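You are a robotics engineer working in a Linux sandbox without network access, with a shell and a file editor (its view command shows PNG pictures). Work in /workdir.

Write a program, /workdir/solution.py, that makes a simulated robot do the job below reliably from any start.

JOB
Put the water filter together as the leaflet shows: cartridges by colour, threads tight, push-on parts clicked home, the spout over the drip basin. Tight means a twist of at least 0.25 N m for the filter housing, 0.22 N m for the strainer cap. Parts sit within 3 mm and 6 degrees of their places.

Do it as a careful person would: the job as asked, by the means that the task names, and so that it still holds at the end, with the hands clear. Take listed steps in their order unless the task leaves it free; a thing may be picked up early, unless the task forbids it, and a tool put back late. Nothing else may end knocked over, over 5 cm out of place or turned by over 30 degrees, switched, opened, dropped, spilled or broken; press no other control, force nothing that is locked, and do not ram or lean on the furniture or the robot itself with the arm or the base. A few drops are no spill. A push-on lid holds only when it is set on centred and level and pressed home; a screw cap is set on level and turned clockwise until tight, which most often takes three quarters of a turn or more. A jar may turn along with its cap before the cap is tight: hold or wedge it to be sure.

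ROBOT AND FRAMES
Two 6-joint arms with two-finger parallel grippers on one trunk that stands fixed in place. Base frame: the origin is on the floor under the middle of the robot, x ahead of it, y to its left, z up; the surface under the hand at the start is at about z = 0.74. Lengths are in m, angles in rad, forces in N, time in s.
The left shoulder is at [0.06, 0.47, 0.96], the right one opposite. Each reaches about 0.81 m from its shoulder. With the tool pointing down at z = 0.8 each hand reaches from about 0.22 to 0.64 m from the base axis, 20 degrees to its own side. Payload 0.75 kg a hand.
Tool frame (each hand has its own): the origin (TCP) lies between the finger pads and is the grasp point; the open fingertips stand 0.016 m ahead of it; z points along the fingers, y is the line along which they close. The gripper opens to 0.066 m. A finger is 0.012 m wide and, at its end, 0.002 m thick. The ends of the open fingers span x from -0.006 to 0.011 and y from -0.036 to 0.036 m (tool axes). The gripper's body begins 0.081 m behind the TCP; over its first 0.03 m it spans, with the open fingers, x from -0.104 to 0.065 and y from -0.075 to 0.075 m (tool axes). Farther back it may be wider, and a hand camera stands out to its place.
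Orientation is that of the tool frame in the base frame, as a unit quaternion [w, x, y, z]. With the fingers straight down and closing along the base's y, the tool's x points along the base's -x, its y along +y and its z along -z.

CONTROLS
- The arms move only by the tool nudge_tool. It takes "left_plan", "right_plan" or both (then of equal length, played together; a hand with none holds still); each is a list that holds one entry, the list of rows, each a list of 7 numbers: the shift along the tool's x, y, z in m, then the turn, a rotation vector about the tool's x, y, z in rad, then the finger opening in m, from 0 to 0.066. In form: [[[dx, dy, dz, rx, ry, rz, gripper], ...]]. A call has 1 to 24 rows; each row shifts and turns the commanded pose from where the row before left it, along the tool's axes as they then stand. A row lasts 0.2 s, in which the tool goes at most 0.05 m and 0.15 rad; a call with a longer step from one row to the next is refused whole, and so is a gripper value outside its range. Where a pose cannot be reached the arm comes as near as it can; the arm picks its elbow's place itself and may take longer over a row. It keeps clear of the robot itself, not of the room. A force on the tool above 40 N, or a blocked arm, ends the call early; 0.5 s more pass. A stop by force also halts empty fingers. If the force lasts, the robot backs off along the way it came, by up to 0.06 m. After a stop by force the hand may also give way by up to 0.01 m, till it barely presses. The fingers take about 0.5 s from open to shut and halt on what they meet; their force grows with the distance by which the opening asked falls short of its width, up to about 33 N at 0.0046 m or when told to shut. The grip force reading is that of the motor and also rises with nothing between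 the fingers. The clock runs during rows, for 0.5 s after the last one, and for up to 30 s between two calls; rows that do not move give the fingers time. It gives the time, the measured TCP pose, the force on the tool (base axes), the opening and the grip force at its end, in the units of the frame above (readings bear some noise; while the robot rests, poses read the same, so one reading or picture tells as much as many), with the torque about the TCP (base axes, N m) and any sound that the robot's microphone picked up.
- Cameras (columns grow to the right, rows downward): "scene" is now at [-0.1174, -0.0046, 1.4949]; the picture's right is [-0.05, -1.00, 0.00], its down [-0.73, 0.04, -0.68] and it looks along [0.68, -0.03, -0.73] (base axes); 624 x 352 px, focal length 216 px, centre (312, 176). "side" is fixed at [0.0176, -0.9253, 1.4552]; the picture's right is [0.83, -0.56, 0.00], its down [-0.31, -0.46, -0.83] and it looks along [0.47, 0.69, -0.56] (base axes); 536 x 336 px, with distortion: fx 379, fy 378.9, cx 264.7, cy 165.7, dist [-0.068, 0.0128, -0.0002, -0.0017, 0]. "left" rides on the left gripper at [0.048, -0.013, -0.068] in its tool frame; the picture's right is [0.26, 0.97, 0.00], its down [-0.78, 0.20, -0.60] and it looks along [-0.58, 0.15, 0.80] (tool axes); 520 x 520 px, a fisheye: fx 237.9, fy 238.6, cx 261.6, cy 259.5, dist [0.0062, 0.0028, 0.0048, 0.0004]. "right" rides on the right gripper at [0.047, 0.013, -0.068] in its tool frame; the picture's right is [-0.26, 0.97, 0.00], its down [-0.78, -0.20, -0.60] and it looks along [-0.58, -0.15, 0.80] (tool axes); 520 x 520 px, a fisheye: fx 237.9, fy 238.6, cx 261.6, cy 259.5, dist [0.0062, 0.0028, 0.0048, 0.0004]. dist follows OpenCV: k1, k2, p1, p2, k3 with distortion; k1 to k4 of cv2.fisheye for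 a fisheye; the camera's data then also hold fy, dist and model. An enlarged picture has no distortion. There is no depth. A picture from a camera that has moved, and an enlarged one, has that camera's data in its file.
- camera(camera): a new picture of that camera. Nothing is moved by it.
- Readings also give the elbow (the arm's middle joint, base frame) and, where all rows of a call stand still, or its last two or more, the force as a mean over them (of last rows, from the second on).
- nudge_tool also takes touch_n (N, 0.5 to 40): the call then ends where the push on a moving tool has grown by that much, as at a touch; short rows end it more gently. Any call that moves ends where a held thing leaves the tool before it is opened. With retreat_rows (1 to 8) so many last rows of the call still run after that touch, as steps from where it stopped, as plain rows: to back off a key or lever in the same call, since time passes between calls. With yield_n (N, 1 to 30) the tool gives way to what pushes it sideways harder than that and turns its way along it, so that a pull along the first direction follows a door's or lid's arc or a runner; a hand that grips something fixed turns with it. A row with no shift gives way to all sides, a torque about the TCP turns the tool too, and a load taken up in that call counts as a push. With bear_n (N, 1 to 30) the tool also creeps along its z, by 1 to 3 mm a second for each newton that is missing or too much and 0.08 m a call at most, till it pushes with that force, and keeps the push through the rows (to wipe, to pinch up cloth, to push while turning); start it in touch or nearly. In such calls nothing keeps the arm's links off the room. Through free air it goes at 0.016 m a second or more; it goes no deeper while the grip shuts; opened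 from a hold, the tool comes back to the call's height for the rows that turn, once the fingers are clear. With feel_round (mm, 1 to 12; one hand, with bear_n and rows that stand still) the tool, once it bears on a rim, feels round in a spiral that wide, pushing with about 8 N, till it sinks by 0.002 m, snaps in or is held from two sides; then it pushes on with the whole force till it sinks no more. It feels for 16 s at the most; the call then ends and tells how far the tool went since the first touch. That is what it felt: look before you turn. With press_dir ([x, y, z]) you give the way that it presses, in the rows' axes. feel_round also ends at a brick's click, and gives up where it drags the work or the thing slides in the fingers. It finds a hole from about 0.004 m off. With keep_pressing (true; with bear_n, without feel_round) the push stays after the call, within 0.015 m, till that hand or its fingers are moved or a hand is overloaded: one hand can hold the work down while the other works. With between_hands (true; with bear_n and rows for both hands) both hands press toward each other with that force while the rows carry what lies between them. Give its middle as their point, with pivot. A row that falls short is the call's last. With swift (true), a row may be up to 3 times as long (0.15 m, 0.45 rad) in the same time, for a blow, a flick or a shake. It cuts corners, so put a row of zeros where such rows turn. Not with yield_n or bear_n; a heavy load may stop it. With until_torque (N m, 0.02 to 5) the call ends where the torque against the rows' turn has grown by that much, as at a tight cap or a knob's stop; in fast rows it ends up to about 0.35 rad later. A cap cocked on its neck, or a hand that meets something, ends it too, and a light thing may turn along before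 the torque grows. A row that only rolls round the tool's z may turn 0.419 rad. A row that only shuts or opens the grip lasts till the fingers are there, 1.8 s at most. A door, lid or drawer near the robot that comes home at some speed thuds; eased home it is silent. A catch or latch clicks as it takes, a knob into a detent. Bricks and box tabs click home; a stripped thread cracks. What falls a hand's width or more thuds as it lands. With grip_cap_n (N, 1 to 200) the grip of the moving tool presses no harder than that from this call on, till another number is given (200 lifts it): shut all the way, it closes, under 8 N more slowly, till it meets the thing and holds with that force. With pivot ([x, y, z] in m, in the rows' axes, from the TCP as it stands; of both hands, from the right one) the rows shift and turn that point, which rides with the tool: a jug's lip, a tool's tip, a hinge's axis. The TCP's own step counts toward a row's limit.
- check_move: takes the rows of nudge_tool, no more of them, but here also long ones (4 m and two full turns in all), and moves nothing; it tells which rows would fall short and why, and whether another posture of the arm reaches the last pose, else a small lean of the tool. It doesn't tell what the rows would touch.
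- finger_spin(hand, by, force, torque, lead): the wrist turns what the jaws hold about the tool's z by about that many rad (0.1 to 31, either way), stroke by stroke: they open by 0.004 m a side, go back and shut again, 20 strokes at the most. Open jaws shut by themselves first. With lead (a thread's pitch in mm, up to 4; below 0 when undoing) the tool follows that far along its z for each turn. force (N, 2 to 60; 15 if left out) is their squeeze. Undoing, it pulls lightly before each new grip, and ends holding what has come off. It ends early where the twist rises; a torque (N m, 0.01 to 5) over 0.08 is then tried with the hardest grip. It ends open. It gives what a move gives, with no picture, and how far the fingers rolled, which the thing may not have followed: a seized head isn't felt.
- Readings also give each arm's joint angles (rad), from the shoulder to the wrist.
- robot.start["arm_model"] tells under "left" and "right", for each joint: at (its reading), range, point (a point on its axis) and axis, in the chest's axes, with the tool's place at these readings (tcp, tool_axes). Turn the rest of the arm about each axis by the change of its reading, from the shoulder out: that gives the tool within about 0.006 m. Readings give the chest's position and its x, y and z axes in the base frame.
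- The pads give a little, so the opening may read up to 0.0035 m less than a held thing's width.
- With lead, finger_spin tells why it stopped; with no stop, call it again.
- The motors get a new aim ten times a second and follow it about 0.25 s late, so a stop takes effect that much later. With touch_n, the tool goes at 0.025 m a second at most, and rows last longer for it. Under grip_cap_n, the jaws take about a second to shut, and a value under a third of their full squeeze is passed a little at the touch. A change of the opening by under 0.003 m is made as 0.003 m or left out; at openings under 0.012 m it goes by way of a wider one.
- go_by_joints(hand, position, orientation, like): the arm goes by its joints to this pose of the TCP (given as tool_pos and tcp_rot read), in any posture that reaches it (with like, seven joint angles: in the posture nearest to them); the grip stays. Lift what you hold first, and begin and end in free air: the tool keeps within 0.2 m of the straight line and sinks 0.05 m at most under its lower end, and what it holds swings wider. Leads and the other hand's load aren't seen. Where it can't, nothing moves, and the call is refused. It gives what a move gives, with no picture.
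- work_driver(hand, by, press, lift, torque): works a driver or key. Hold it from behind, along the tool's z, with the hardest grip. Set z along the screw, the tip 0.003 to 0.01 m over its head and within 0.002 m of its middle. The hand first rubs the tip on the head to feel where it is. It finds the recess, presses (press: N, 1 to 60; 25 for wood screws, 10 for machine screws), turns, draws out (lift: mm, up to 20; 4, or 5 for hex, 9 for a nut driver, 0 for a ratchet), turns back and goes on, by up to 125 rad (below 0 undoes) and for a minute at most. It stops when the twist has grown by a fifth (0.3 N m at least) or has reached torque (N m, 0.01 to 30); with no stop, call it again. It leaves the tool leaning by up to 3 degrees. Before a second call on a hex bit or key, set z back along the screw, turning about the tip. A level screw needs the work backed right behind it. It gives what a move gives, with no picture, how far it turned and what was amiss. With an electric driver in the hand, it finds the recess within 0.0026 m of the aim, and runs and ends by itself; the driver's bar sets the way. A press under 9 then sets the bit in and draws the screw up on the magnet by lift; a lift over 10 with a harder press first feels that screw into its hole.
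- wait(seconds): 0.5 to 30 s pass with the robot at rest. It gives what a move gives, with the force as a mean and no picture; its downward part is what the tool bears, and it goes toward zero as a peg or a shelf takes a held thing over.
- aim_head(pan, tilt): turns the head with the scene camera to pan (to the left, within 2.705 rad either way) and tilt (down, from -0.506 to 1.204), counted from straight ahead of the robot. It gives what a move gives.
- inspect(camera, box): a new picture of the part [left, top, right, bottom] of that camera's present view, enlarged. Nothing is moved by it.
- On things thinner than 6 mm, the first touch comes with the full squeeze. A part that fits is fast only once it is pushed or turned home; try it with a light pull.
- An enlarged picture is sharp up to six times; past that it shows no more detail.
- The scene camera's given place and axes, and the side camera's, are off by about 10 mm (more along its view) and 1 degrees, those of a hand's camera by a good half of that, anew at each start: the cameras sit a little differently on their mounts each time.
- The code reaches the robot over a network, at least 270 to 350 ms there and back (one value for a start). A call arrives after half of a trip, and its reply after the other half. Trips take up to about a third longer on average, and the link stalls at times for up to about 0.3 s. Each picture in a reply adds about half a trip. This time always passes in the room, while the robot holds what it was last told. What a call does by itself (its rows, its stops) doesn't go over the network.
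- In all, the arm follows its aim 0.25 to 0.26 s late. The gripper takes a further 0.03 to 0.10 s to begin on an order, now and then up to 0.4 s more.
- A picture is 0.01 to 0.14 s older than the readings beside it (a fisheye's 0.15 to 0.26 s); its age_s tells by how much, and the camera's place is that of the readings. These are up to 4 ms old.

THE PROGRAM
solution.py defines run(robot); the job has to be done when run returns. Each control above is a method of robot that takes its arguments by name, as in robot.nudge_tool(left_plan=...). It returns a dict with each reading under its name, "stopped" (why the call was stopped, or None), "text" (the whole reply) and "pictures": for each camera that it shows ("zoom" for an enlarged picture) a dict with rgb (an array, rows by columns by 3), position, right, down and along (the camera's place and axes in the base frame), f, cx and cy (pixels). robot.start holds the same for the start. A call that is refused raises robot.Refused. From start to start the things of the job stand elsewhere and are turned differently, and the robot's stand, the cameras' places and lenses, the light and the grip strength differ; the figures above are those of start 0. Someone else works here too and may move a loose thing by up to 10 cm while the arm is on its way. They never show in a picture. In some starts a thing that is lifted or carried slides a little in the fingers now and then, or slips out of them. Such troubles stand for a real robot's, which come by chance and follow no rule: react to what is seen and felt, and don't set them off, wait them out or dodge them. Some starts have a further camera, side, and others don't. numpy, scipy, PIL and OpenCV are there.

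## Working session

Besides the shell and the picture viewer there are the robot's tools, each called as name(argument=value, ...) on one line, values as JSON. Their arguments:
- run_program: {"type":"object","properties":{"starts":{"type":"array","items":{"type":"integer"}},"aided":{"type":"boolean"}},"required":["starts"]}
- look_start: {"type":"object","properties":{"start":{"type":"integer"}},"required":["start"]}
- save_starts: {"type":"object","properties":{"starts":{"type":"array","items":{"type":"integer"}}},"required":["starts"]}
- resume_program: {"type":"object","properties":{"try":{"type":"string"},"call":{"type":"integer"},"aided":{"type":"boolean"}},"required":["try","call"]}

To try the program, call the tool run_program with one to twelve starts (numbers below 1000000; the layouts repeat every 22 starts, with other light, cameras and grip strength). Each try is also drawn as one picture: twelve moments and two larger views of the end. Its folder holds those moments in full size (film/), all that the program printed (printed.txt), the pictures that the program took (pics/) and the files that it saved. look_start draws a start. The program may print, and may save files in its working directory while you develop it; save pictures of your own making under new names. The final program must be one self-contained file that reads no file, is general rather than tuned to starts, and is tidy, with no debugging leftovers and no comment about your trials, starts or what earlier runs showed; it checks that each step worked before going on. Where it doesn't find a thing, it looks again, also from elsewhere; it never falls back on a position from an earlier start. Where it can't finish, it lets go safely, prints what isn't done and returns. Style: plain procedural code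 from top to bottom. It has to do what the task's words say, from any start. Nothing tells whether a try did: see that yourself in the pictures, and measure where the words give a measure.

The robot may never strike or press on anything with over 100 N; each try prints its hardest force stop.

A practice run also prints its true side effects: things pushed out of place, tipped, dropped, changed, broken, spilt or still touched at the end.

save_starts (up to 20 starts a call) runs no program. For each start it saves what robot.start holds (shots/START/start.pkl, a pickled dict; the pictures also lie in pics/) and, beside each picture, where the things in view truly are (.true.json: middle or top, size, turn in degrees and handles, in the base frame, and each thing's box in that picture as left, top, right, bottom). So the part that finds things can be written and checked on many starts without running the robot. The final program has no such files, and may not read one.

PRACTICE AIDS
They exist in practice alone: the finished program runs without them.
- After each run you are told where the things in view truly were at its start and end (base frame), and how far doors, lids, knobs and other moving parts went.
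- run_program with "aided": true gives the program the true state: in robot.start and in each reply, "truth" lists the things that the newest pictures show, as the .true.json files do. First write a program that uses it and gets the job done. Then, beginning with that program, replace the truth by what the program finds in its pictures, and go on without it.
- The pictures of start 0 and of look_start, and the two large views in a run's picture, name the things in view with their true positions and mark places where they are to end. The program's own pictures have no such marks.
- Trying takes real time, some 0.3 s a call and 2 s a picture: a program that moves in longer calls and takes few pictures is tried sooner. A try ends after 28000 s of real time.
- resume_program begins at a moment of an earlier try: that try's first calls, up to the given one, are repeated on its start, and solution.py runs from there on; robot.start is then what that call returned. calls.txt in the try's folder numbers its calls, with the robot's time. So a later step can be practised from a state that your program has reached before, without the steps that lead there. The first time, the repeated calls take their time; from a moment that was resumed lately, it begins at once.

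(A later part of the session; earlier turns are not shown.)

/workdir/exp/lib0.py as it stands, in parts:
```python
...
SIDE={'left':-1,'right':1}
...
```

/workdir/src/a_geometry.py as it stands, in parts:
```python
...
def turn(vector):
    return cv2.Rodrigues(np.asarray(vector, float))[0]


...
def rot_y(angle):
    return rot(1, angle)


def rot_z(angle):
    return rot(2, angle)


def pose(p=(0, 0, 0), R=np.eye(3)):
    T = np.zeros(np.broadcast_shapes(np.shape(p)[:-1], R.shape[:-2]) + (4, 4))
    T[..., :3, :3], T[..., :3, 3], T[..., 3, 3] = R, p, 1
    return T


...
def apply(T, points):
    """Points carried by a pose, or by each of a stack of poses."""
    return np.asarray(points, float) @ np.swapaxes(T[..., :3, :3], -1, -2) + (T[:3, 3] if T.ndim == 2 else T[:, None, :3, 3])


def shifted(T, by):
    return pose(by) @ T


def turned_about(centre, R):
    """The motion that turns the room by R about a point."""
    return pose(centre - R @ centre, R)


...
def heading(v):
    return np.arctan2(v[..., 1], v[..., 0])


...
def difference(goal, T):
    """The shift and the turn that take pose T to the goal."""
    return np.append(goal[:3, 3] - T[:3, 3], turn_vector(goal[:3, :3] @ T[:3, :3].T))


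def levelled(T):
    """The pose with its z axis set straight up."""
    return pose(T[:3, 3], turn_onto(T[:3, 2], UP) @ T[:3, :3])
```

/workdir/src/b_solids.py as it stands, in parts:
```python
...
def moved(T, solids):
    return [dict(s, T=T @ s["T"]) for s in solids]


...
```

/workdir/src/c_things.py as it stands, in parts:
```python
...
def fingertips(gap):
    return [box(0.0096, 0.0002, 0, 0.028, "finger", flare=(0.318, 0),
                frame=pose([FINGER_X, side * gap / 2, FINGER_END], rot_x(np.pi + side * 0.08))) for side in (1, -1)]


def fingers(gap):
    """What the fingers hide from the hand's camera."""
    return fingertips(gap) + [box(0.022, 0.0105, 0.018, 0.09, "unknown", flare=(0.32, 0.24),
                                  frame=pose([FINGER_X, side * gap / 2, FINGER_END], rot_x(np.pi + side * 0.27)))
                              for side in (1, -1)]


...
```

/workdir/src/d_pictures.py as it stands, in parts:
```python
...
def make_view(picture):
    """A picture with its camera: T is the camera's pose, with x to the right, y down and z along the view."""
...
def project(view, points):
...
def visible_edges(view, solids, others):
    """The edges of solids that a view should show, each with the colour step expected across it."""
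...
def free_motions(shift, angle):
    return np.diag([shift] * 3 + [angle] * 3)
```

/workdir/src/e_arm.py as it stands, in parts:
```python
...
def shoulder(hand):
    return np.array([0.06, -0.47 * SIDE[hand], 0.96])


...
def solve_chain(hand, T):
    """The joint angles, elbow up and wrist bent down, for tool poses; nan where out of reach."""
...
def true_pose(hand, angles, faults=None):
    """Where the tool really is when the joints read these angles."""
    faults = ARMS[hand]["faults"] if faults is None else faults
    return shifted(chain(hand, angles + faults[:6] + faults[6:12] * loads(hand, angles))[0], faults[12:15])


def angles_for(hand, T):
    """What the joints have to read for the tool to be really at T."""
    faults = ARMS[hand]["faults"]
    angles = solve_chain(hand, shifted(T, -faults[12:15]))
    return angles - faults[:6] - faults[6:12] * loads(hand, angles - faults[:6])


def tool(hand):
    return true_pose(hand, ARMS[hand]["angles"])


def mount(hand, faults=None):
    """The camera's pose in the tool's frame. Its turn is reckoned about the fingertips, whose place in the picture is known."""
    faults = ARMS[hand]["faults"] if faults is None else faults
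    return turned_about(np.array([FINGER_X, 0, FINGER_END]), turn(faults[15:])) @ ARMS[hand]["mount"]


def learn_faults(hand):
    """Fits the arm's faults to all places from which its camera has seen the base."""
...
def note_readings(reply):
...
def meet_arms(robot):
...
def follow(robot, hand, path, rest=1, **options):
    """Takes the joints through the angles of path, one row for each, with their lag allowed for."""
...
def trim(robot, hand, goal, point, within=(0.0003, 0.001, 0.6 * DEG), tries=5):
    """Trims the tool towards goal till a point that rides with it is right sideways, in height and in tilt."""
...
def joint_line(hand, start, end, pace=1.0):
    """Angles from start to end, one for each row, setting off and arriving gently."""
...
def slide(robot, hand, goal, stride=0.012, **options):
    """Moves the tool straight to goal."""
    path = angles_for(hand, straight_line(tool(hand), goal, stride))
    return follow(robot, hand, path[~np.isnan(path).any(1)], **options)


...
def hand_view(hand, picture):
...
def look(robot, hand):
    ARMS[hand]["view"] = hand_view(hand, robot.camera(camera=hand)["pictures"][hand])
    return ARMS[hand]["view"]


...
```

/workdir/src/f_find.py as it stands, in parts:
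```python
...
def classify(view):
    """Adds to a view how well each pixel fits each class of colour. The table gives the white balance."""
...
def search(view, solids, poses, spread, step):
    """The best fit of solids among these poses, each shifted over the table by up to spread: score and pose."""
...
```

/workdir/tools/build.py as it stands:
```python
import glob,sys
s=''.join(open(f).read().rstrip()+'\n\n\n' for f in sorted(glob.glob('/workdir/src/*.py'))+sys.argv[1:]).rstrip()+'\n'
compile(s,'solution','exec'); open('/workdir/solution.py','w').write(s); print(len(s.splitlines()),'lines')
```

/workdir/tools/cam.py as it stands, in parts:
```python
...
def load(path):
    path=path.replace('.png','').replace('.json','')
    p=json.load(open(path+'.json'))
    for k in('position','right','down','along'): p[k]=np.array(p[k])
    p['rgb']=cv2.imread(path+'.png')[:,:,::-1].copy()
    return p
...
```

View /workdir/view/a.png

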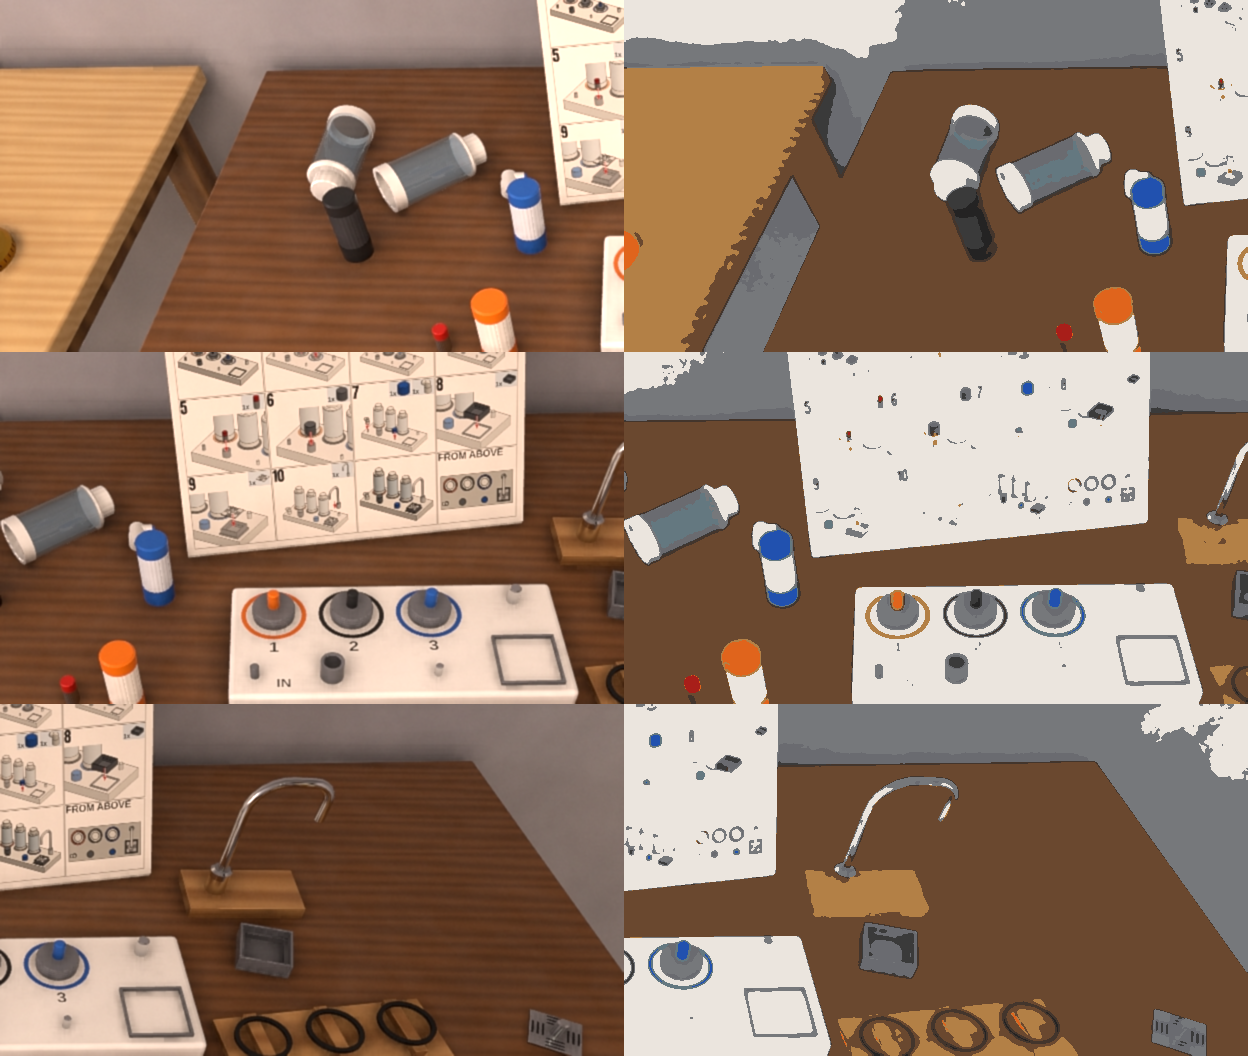

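```bash
cd /workdir; cat > src/h_survey.py <<'E'
# ---------------------------------------------------------------- getting to know the room and the arms

ROOM = dict(parts=[], fixtures=[])
BASE_MIDDLE = np.array([-0.035, -0.04, 0])


def leaning(azimuth, lean):
    """The tool's axes when it points down and, by lean, outwards along azimuth."""
    return rot_z(azimuth) @ rot_y(-np.asarray(lean)) @ DOWNWARD


def rest_angles(hand):
    return solve_chain(hand, pose([0.27, -0.62 * SIDE[hand], 1.1], leaning(-35 * DEG * SIDE[hand], 0)))


def scene_view(picture):
    view = make_view(picture)
    view["T"] = ROOM["scene_error"] @ view["T"]
    return view


def scene_closely(robot, point, focal=900):
    """An enlarged picture from the head's camera round a point."""
    lens = ROOM["scene_lens"]
    size = np.array(lens["usable"].shape[::-1])
    half = size * lens["f"][0] / focal / 2
    middle = np.clip(project(lens, point), half, size - half)
    return scene_view(robot.inspect(camera="scene", box=np.append(middle - half, middle + half).tolist())["pictures"]["zoom"])


def find_base(robot):
    """Finds the base and, since it stands level on the table, sets the head's camera right by it."""
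    robot.aim_head(pan=0, tilt=0.87)
    ROOM["scene_error"] = np.eye(4)
    lens = ROOM["scene_lens"] = classify(scene_view(robot.camera(camera="scene")["pictures"]["scene"]))
    guesses = [search(lens, BASE, [pose([x, y, PLATE_TOP], rot_z(yaw * DEG)) for yaw in range(-20, 21, 5)], 0.08, 0.008)
               for x in (0.45, 0.6) for y in (-0.15, 0, 0.15)]
    for _, T in sorted(guesses, key=lambda guess: -guess[0]):
        view = scene_closely(robot, apply(T, BASE_MIDDLE), 1000)
        motion, share, _, _ = fit([view], moved(T, BASE), TABLE, apply(T, BASE_MIDDLE), free_motions(0.012, 0.025), 32, 4)
        if share > 0.5:
            seen, eye = motion @ T, view["T"][:3, 3]
            ray = seen[:3, 3] - eye
            ROOM["base"] = pose(eye + ray * (PLATE_TOP - eye[2]) / ray[2], levelled(seen)[:3, :3])
            ROOM["scene_error"] = ROOM["base"] @ inv(seen)
            lens["T"] = ROOM["scene_error"] @ lens["T"]
            return True
    return False


def hide_dark(view):
    """Leaves the broad dark patches of a picture, which are the robot's own, out of use."""
    dark = cv2.morphologyEx(np.uint8(view["image"].max(2) < 55), cv2.MORPH_OPEN, np.ones((19, 19), np.uint8))
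    return dict(view, usable=view["usable"] * (1 - cv2.dilate(dark, np.ones((13, 13), np.uint8))))


def learn_mount(hand, views):
    """Finds how the camera sits on the hand from where it shows the fingertips."""
    arm = ARMS[hand]
    merged = dict(views[0], T=arm["told_mount"], image=np.mean([view["image"] for view in views], 0))
    backdrop = [box(3, 3, 0.3, 0.4, "white")]
    guesses = [pose(0.005 * merged["T"][:3, :3] @ [x, y, 0]) for x in (-1, 0, 1) for y in (-1, 0, 1)]
    fits = [(fit([merged], moved(T, fingertips(arm["gap"])), backdrop, np.zeros(3), 0.006 * np.eye(6)[:3], 20), T) for T in guesses]
    (motion, share, _, _), T = max(fits, key=lambda result: result[0][1])
    arm["mount"] = inv(motion @ T) @ arm["told_mount"]
    return share


def sight_base(hand, view, doubt):
    """Finds the base in a picture from a hand and keeps the camera's place by it, to learn the arm's faults from."""
    arm = ARMS[hand]
    camera = true_pose(hand, view["angles"]) @ mount(hand)
    view = dict(view, T=camera)
    others = TABLE + moved(true_pose(hand, view["angles"]), fingers(arm["gap"]))
    freedom = free_motions(0.002 + 0.2 * doubt, doubt)
    ticks = [0] if doubt < 0.03 else [-0.06, 0, 0.06]
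    guesses = [turned_about(camera[:3, 3], turn(camera[:3, :3] @ [a, b, 0])) for a in ticks for b in ticks]
    fits = [(fit([view], moved(T @ ROOM["base"], BASE), others, camera[:3, 3], freedom, 24, 4), T) for T in guesses]
    (motion, share, count, information), T = max(fits, key=lambda result: result[0][1] * result[0][2] ** 0.5)
    if share < 0.55 or count < 120:
        return False
    spread = freedom.T @ np.linalg.inv(information + 0.01 * np.eye(6)) @ freedom * 4 + free_motions(0.001, 0.0035) ** 2
    arm["sightings"].append((view["angles"], inv(motion @ T) @ camera, np.linalg.inv(np.linalg.cholesky(spread))))
    learn_faults(hand)
    return True


def learn_arm(robot, hand):
    """Looks at the base from several postures, to learn how the hand and its camera really stand."""
    middle, views = apply(ROOM["base"], BASE_MIDDLE), []
    for swing, lean, roll in ((0, 5, 0), (-35, 20, 0), (-25, 42, 20), (0, 38, 0), (25, 42, -20), (35, 20, 0), (0, 15, 45), (0, 15, -45)):
        azimuth = heading(middle - shoulder(hand)) + swing * DEG
        place = middle + rot_z(azimuth) @ [-0.075 - 0.0008 * lean, 0, 0.18]
        angles = angles_for(hand, pose(place, leaning(azimuth, lean * DEG) @ rot_z(roll * DEG)))
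        if not np.isnan(angles).any():
            follow(robot, hand, joint_line(hand, ARMS[hand]["angles"], angles), rest=2)
            views.append(look(robot, hand))
    if learn_mount(hand, views) < 0.4:
        return False
    for _ in range(2):
        views = [view for view in views if not sight_base(hand, hide_dark(view), 0.05 if len(ARMS[hand]["sightings"]) < 2 else 0.015)]
    return len(ARMS[hand]["sightings"]) >= 4


E
cat > exp/devlog.py <<'E'
# ---- development only: logging
import pickle, time, atexit
np.set_printoptions(precision=4, suppress=True, linewidth=220)
CALLS = []
class Logged:
    def __init__(self, robot):
        self.robot, self.start, self.Refused, self.n = robot, robot.start, robot.Refused, 0
        self.truth = robot.start.get('truth')
    def __getattr__(self, name):
        f = getattr(self.robot, name)
        def call(**kw):
            r = f(**kw); self.n += 1
            if r.get('truth') is not None: self.truth = r['truth']
            if 'clock' in r: self.clock = r['clock']
            CALLS.append(dict(n=self.n, name=name, kw=kw, reply={k: v for k, v in r.items() if k != 'pictures'}, aim={h: ARMS[h].get('aim') for h in ARMS}, way={h: ARMS[h]['way'].copy() for h in ARMS}))
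            if r.get('stopped') or 'sound' in r.get('text', '').lower():
                print('   [%d]' % self.n, name, '|', r.get('stopped'), '|', [l for l in r['text'].split('\n') if 'sound' in l.lower()])
            return r
        return call
def dump(name='calls.pkl', what=None):
    pickle.dump(CALLS if what is None else what, open(name, 'wb'))
def overlay(view, solids, others=(), scale=1, gain=1.3, img=None, col=(0, 255, 0)):
    im = cv2.resize(np.uint8(np.clip(view['image'] * gain, 0, 255)), None, fx=scale, fy=scale, interpolation=cv2.INTER_CUBIC) if img is None else img
    e = visible_edges(view, solids, list(others))
    for p in e['pixels']:
        q = (p + 0.5) * scale - 0.5
        cv2.circle(im, (int(round(q[0] * 16)), int(round(q[1] * 16))), 12, col, -1, cv2.LINE_AA, 4)
    return im
E
cat > exp/e1.py <<'E'
def run(robot):
    robot = Logged(robot); t0 = time.process_time()
    meet_arms(robot)
    for h in ARMS: follow(robot, h, joint_line(h, ARMS[h]['angles'], rest_angles(h)))
    print('base', find_base(robot), ROOM['base'][:3, 3], heading(ROOM['base'][:3, 0]) / DEG, difference(ROOM['scene_error'] , np.eye(4))[3:] / DEG)
    tiles = [scene_closely(robot, np.array([x, y, 0.76])) for x, ys in ((0.70, (0.38, -0.05, -0.48)), (0.39, (0.38, -0.03, -0.44))) for y in ys]
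    keep = dict(tiles=[dict(v, image=np.uint8(v['image'] + 0.5)) for v in tiles], base=ROOM['base'], lens=dict(ROOM['scene_lens'], fits=None))
    for h in ARMS:
        ok = learn_arm(robot, h); arm = ARMS[h]
        E = learn_faults(h)
        print(h, ok, len(arm['sightings']), 'rms', np.round(E.std(0), 1), 'off', np.round(arm['faults'][:6] / DEG, 1), 'stand', np.round(arm['faults'][12:15] * 1e3, 1))
        keep[h] = {k: v for k, v in arm.items() if k not in ('view', 'lens')}
        if int(1e4 * abs(robot.start['left_tool_pos'][0])) % 3 == 0:
          for neck, lean, swing in ((1, 35, 0), (0 if h == 'left' else 2, 40, 25)):
            p = apply(ROOM['base'], [*NECKS[neck], 0.07])
            T = pose(p, leaning(heading(p - shoulder(h)) + swing * DEG, lean * DEG))
            follow(robot, h, joint_line(h, arm['angles'], angles_for(h, shifted(T, 0.04 * UP))))
            slide(robot, h, T)
            rng = np.random.default_rng(neck)
            for k in range(3):
                n = robot.n; e0 = difference(T, tool(h)); e = trim(robot, h, T, np.zeros(3))
                print('  trim', np.round(e0[:3] * 1e3, 1), '->', np.round(e[:3] * 1e3, 1), np.round(e[3:] / DEG, 1), robot.n - n)
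                T = shifted(T, rng.normal(size=3) * 0.002)
            trim(robot, h, T, np.zeros(3)); T = shifted(T, -0.015 * UP); slide(robot, h, T, 0.004); print('  down', np.round(difference(T, tool(h))[:3] * 1e3, 1))
            slide(robot, h, shifted(T, 0.06 * UP))
        follow(robot, h, joint_line(h, arm['angles'], angles_for(h, pose([0.35, -0.2 * SIDE[h], 1.02], leaning(0.7 * SIDE[h], 0)))))
        follow(robot, h, joint_line(h, arm['angles'], rest_angles(h)))
    print('cpu', time.process_time() - t0, 'clock', robot.clock)
    dump(); dump('keep.pkl', keep)
E
python3 tools/build.py exp/devlog.py exp/e1.py
cat > tools/fake.py <<'E'
"""Very rough stand-in robot: catches coding errors in motion code only."""
E
cat > /tmp/a.py <<'E'
exec(open('/workdir/tools/dev.py').read())
import time
for s in (0,1,8):
    class R: start=pickle.load(open(f'shots/{s}/start.pkl','rb'))
    meet_arms(R); L=pickle.load(open(f'runs/007_start{s}/log.pkl','rb'))
    ROOM['base']=pose({0:(.566,-.0188,.768),1:(.575,-.021,.768),8:(.556,.0247,.768)}[s])
    for h,rng in (('right',range(1,9)),('left',range(21,29))):
        views=[]; t=time.time()
        for i in rng: note_readings(L[i]); views.append(hand_view(h,L[i]['pics'][h]))
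        print(learn_mount(h,views),(ARMS[h]['mount']-ARMS[h]['told_mount'])[:3,3]*1e3)
        print([sight_base(h,hide_dark(v),0.05 if len(ARMS[h]["sightings"]) < 2 else 0.015) for v in views])
        E=learn_faults(h); f=ARMS[h]['faults']; print(E.std(0),f[:6]/DEG,f[6:12],f[12:15]*1e3,f[15:]/DEG,time.time()-t)
E
python3 /tmp/a.py
```

```text
910 lines
0.5778583832472161 [-2.9427 -3.4804  6.9616]
[True, True, True, True, True, False, True, True]
[0.382  0.5246 0.6911 0.3863 0.3071 0.3327] [ 0.0217  0.4448 -0.493   0.1579  0.5603 -3.8526] [ 0.      0.0002  0.0004  0.0003 -0.0084 -0.    ] [ 7.6009 -2.8222 -2.2001] [-0.1775 -0.4082 -0.0909] 3.264390230178833
0.6835745821699009 [-0.4183  3.2475  4.7358]
[True, True, True, True, True, True, True, True]
[0.1312 0.1658 0.2382 0.2639 0.2956 0.3207] [ 0.0776  0.0976 -0.0302 -0.4929 -0.2763  0.6603] [-0.      0.0002  0.0004 -0.0061 -0.0093  0.    ] [ 6.302   4.0997 -2.6697] [-0.0488 -0.1405  0.0152] 3.348906993865967
0.5787324926548285 [-1.2142  1.0934 -1.0418]
[True, True, True, True, True, False, True, True]
[0.2797 0.2614 0.2446 0.2824 0.3338 0.3587] [-0.3005  0.482  -0.764   0.8636 -1.1888 -0.5453] [-0.      0.0003  0.0002 -0.0004 -0.0063 -0.    ] [ 8.6224 -2.8826 -1.9405] [-0.1566  0.2167 -0.015 ] 3.0351181030273438
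0.5774126544351419 [-0.8574 -6.4208 -4.9906]
[True, True, True, True, True, True, True, True]
[0.2389 0.2841 0.3214 0.5698 0.8119 0.3973] [ 0.5048  0.5719 -0.877  -2.0316  1.5985  1.4221] [ 0.      0.0001 -0.0002  0.0025 -0.0063  0.    ] [18.1325  4.7596 -1.7703] [0.8118 0.6013 0.0299] 3.3486502170562744
0.6827523225164338 [-0.1785 -4.244  -5.5261]
[True, True, True, True, True, True, True, True]
[0.2404 0.4199 0.4519 0.2426 0.2953 0.2714] [-0.6795  0.1559 -0.456   2.5777 -3.0624  1.2546] [ 0.      0.0002  0.0006  0.0014 -0.0049 -0.    ] [-15.6282 -10.509   -3.1696] [-0.1679  0.2197  0.0309] 3.148883104324341
0.43890594307634484 [-9.6071 -7.6923  3.4791]
[True, True, True, True, False, True, True, True]
[0.2772 1.6004 0.8656 0.566  0.6534 0.715 ] [-0.2702 -0.1503  0.1221  1.2272  0.6979 -0.0181] [ 0.     -0.0003 -0.0007 -0.0219 -0.0185  0.    ] [  3.3085  -8.9414 -13.5153] [ 0.1787  0.122  -0.036 ] 3.135941982269287
```

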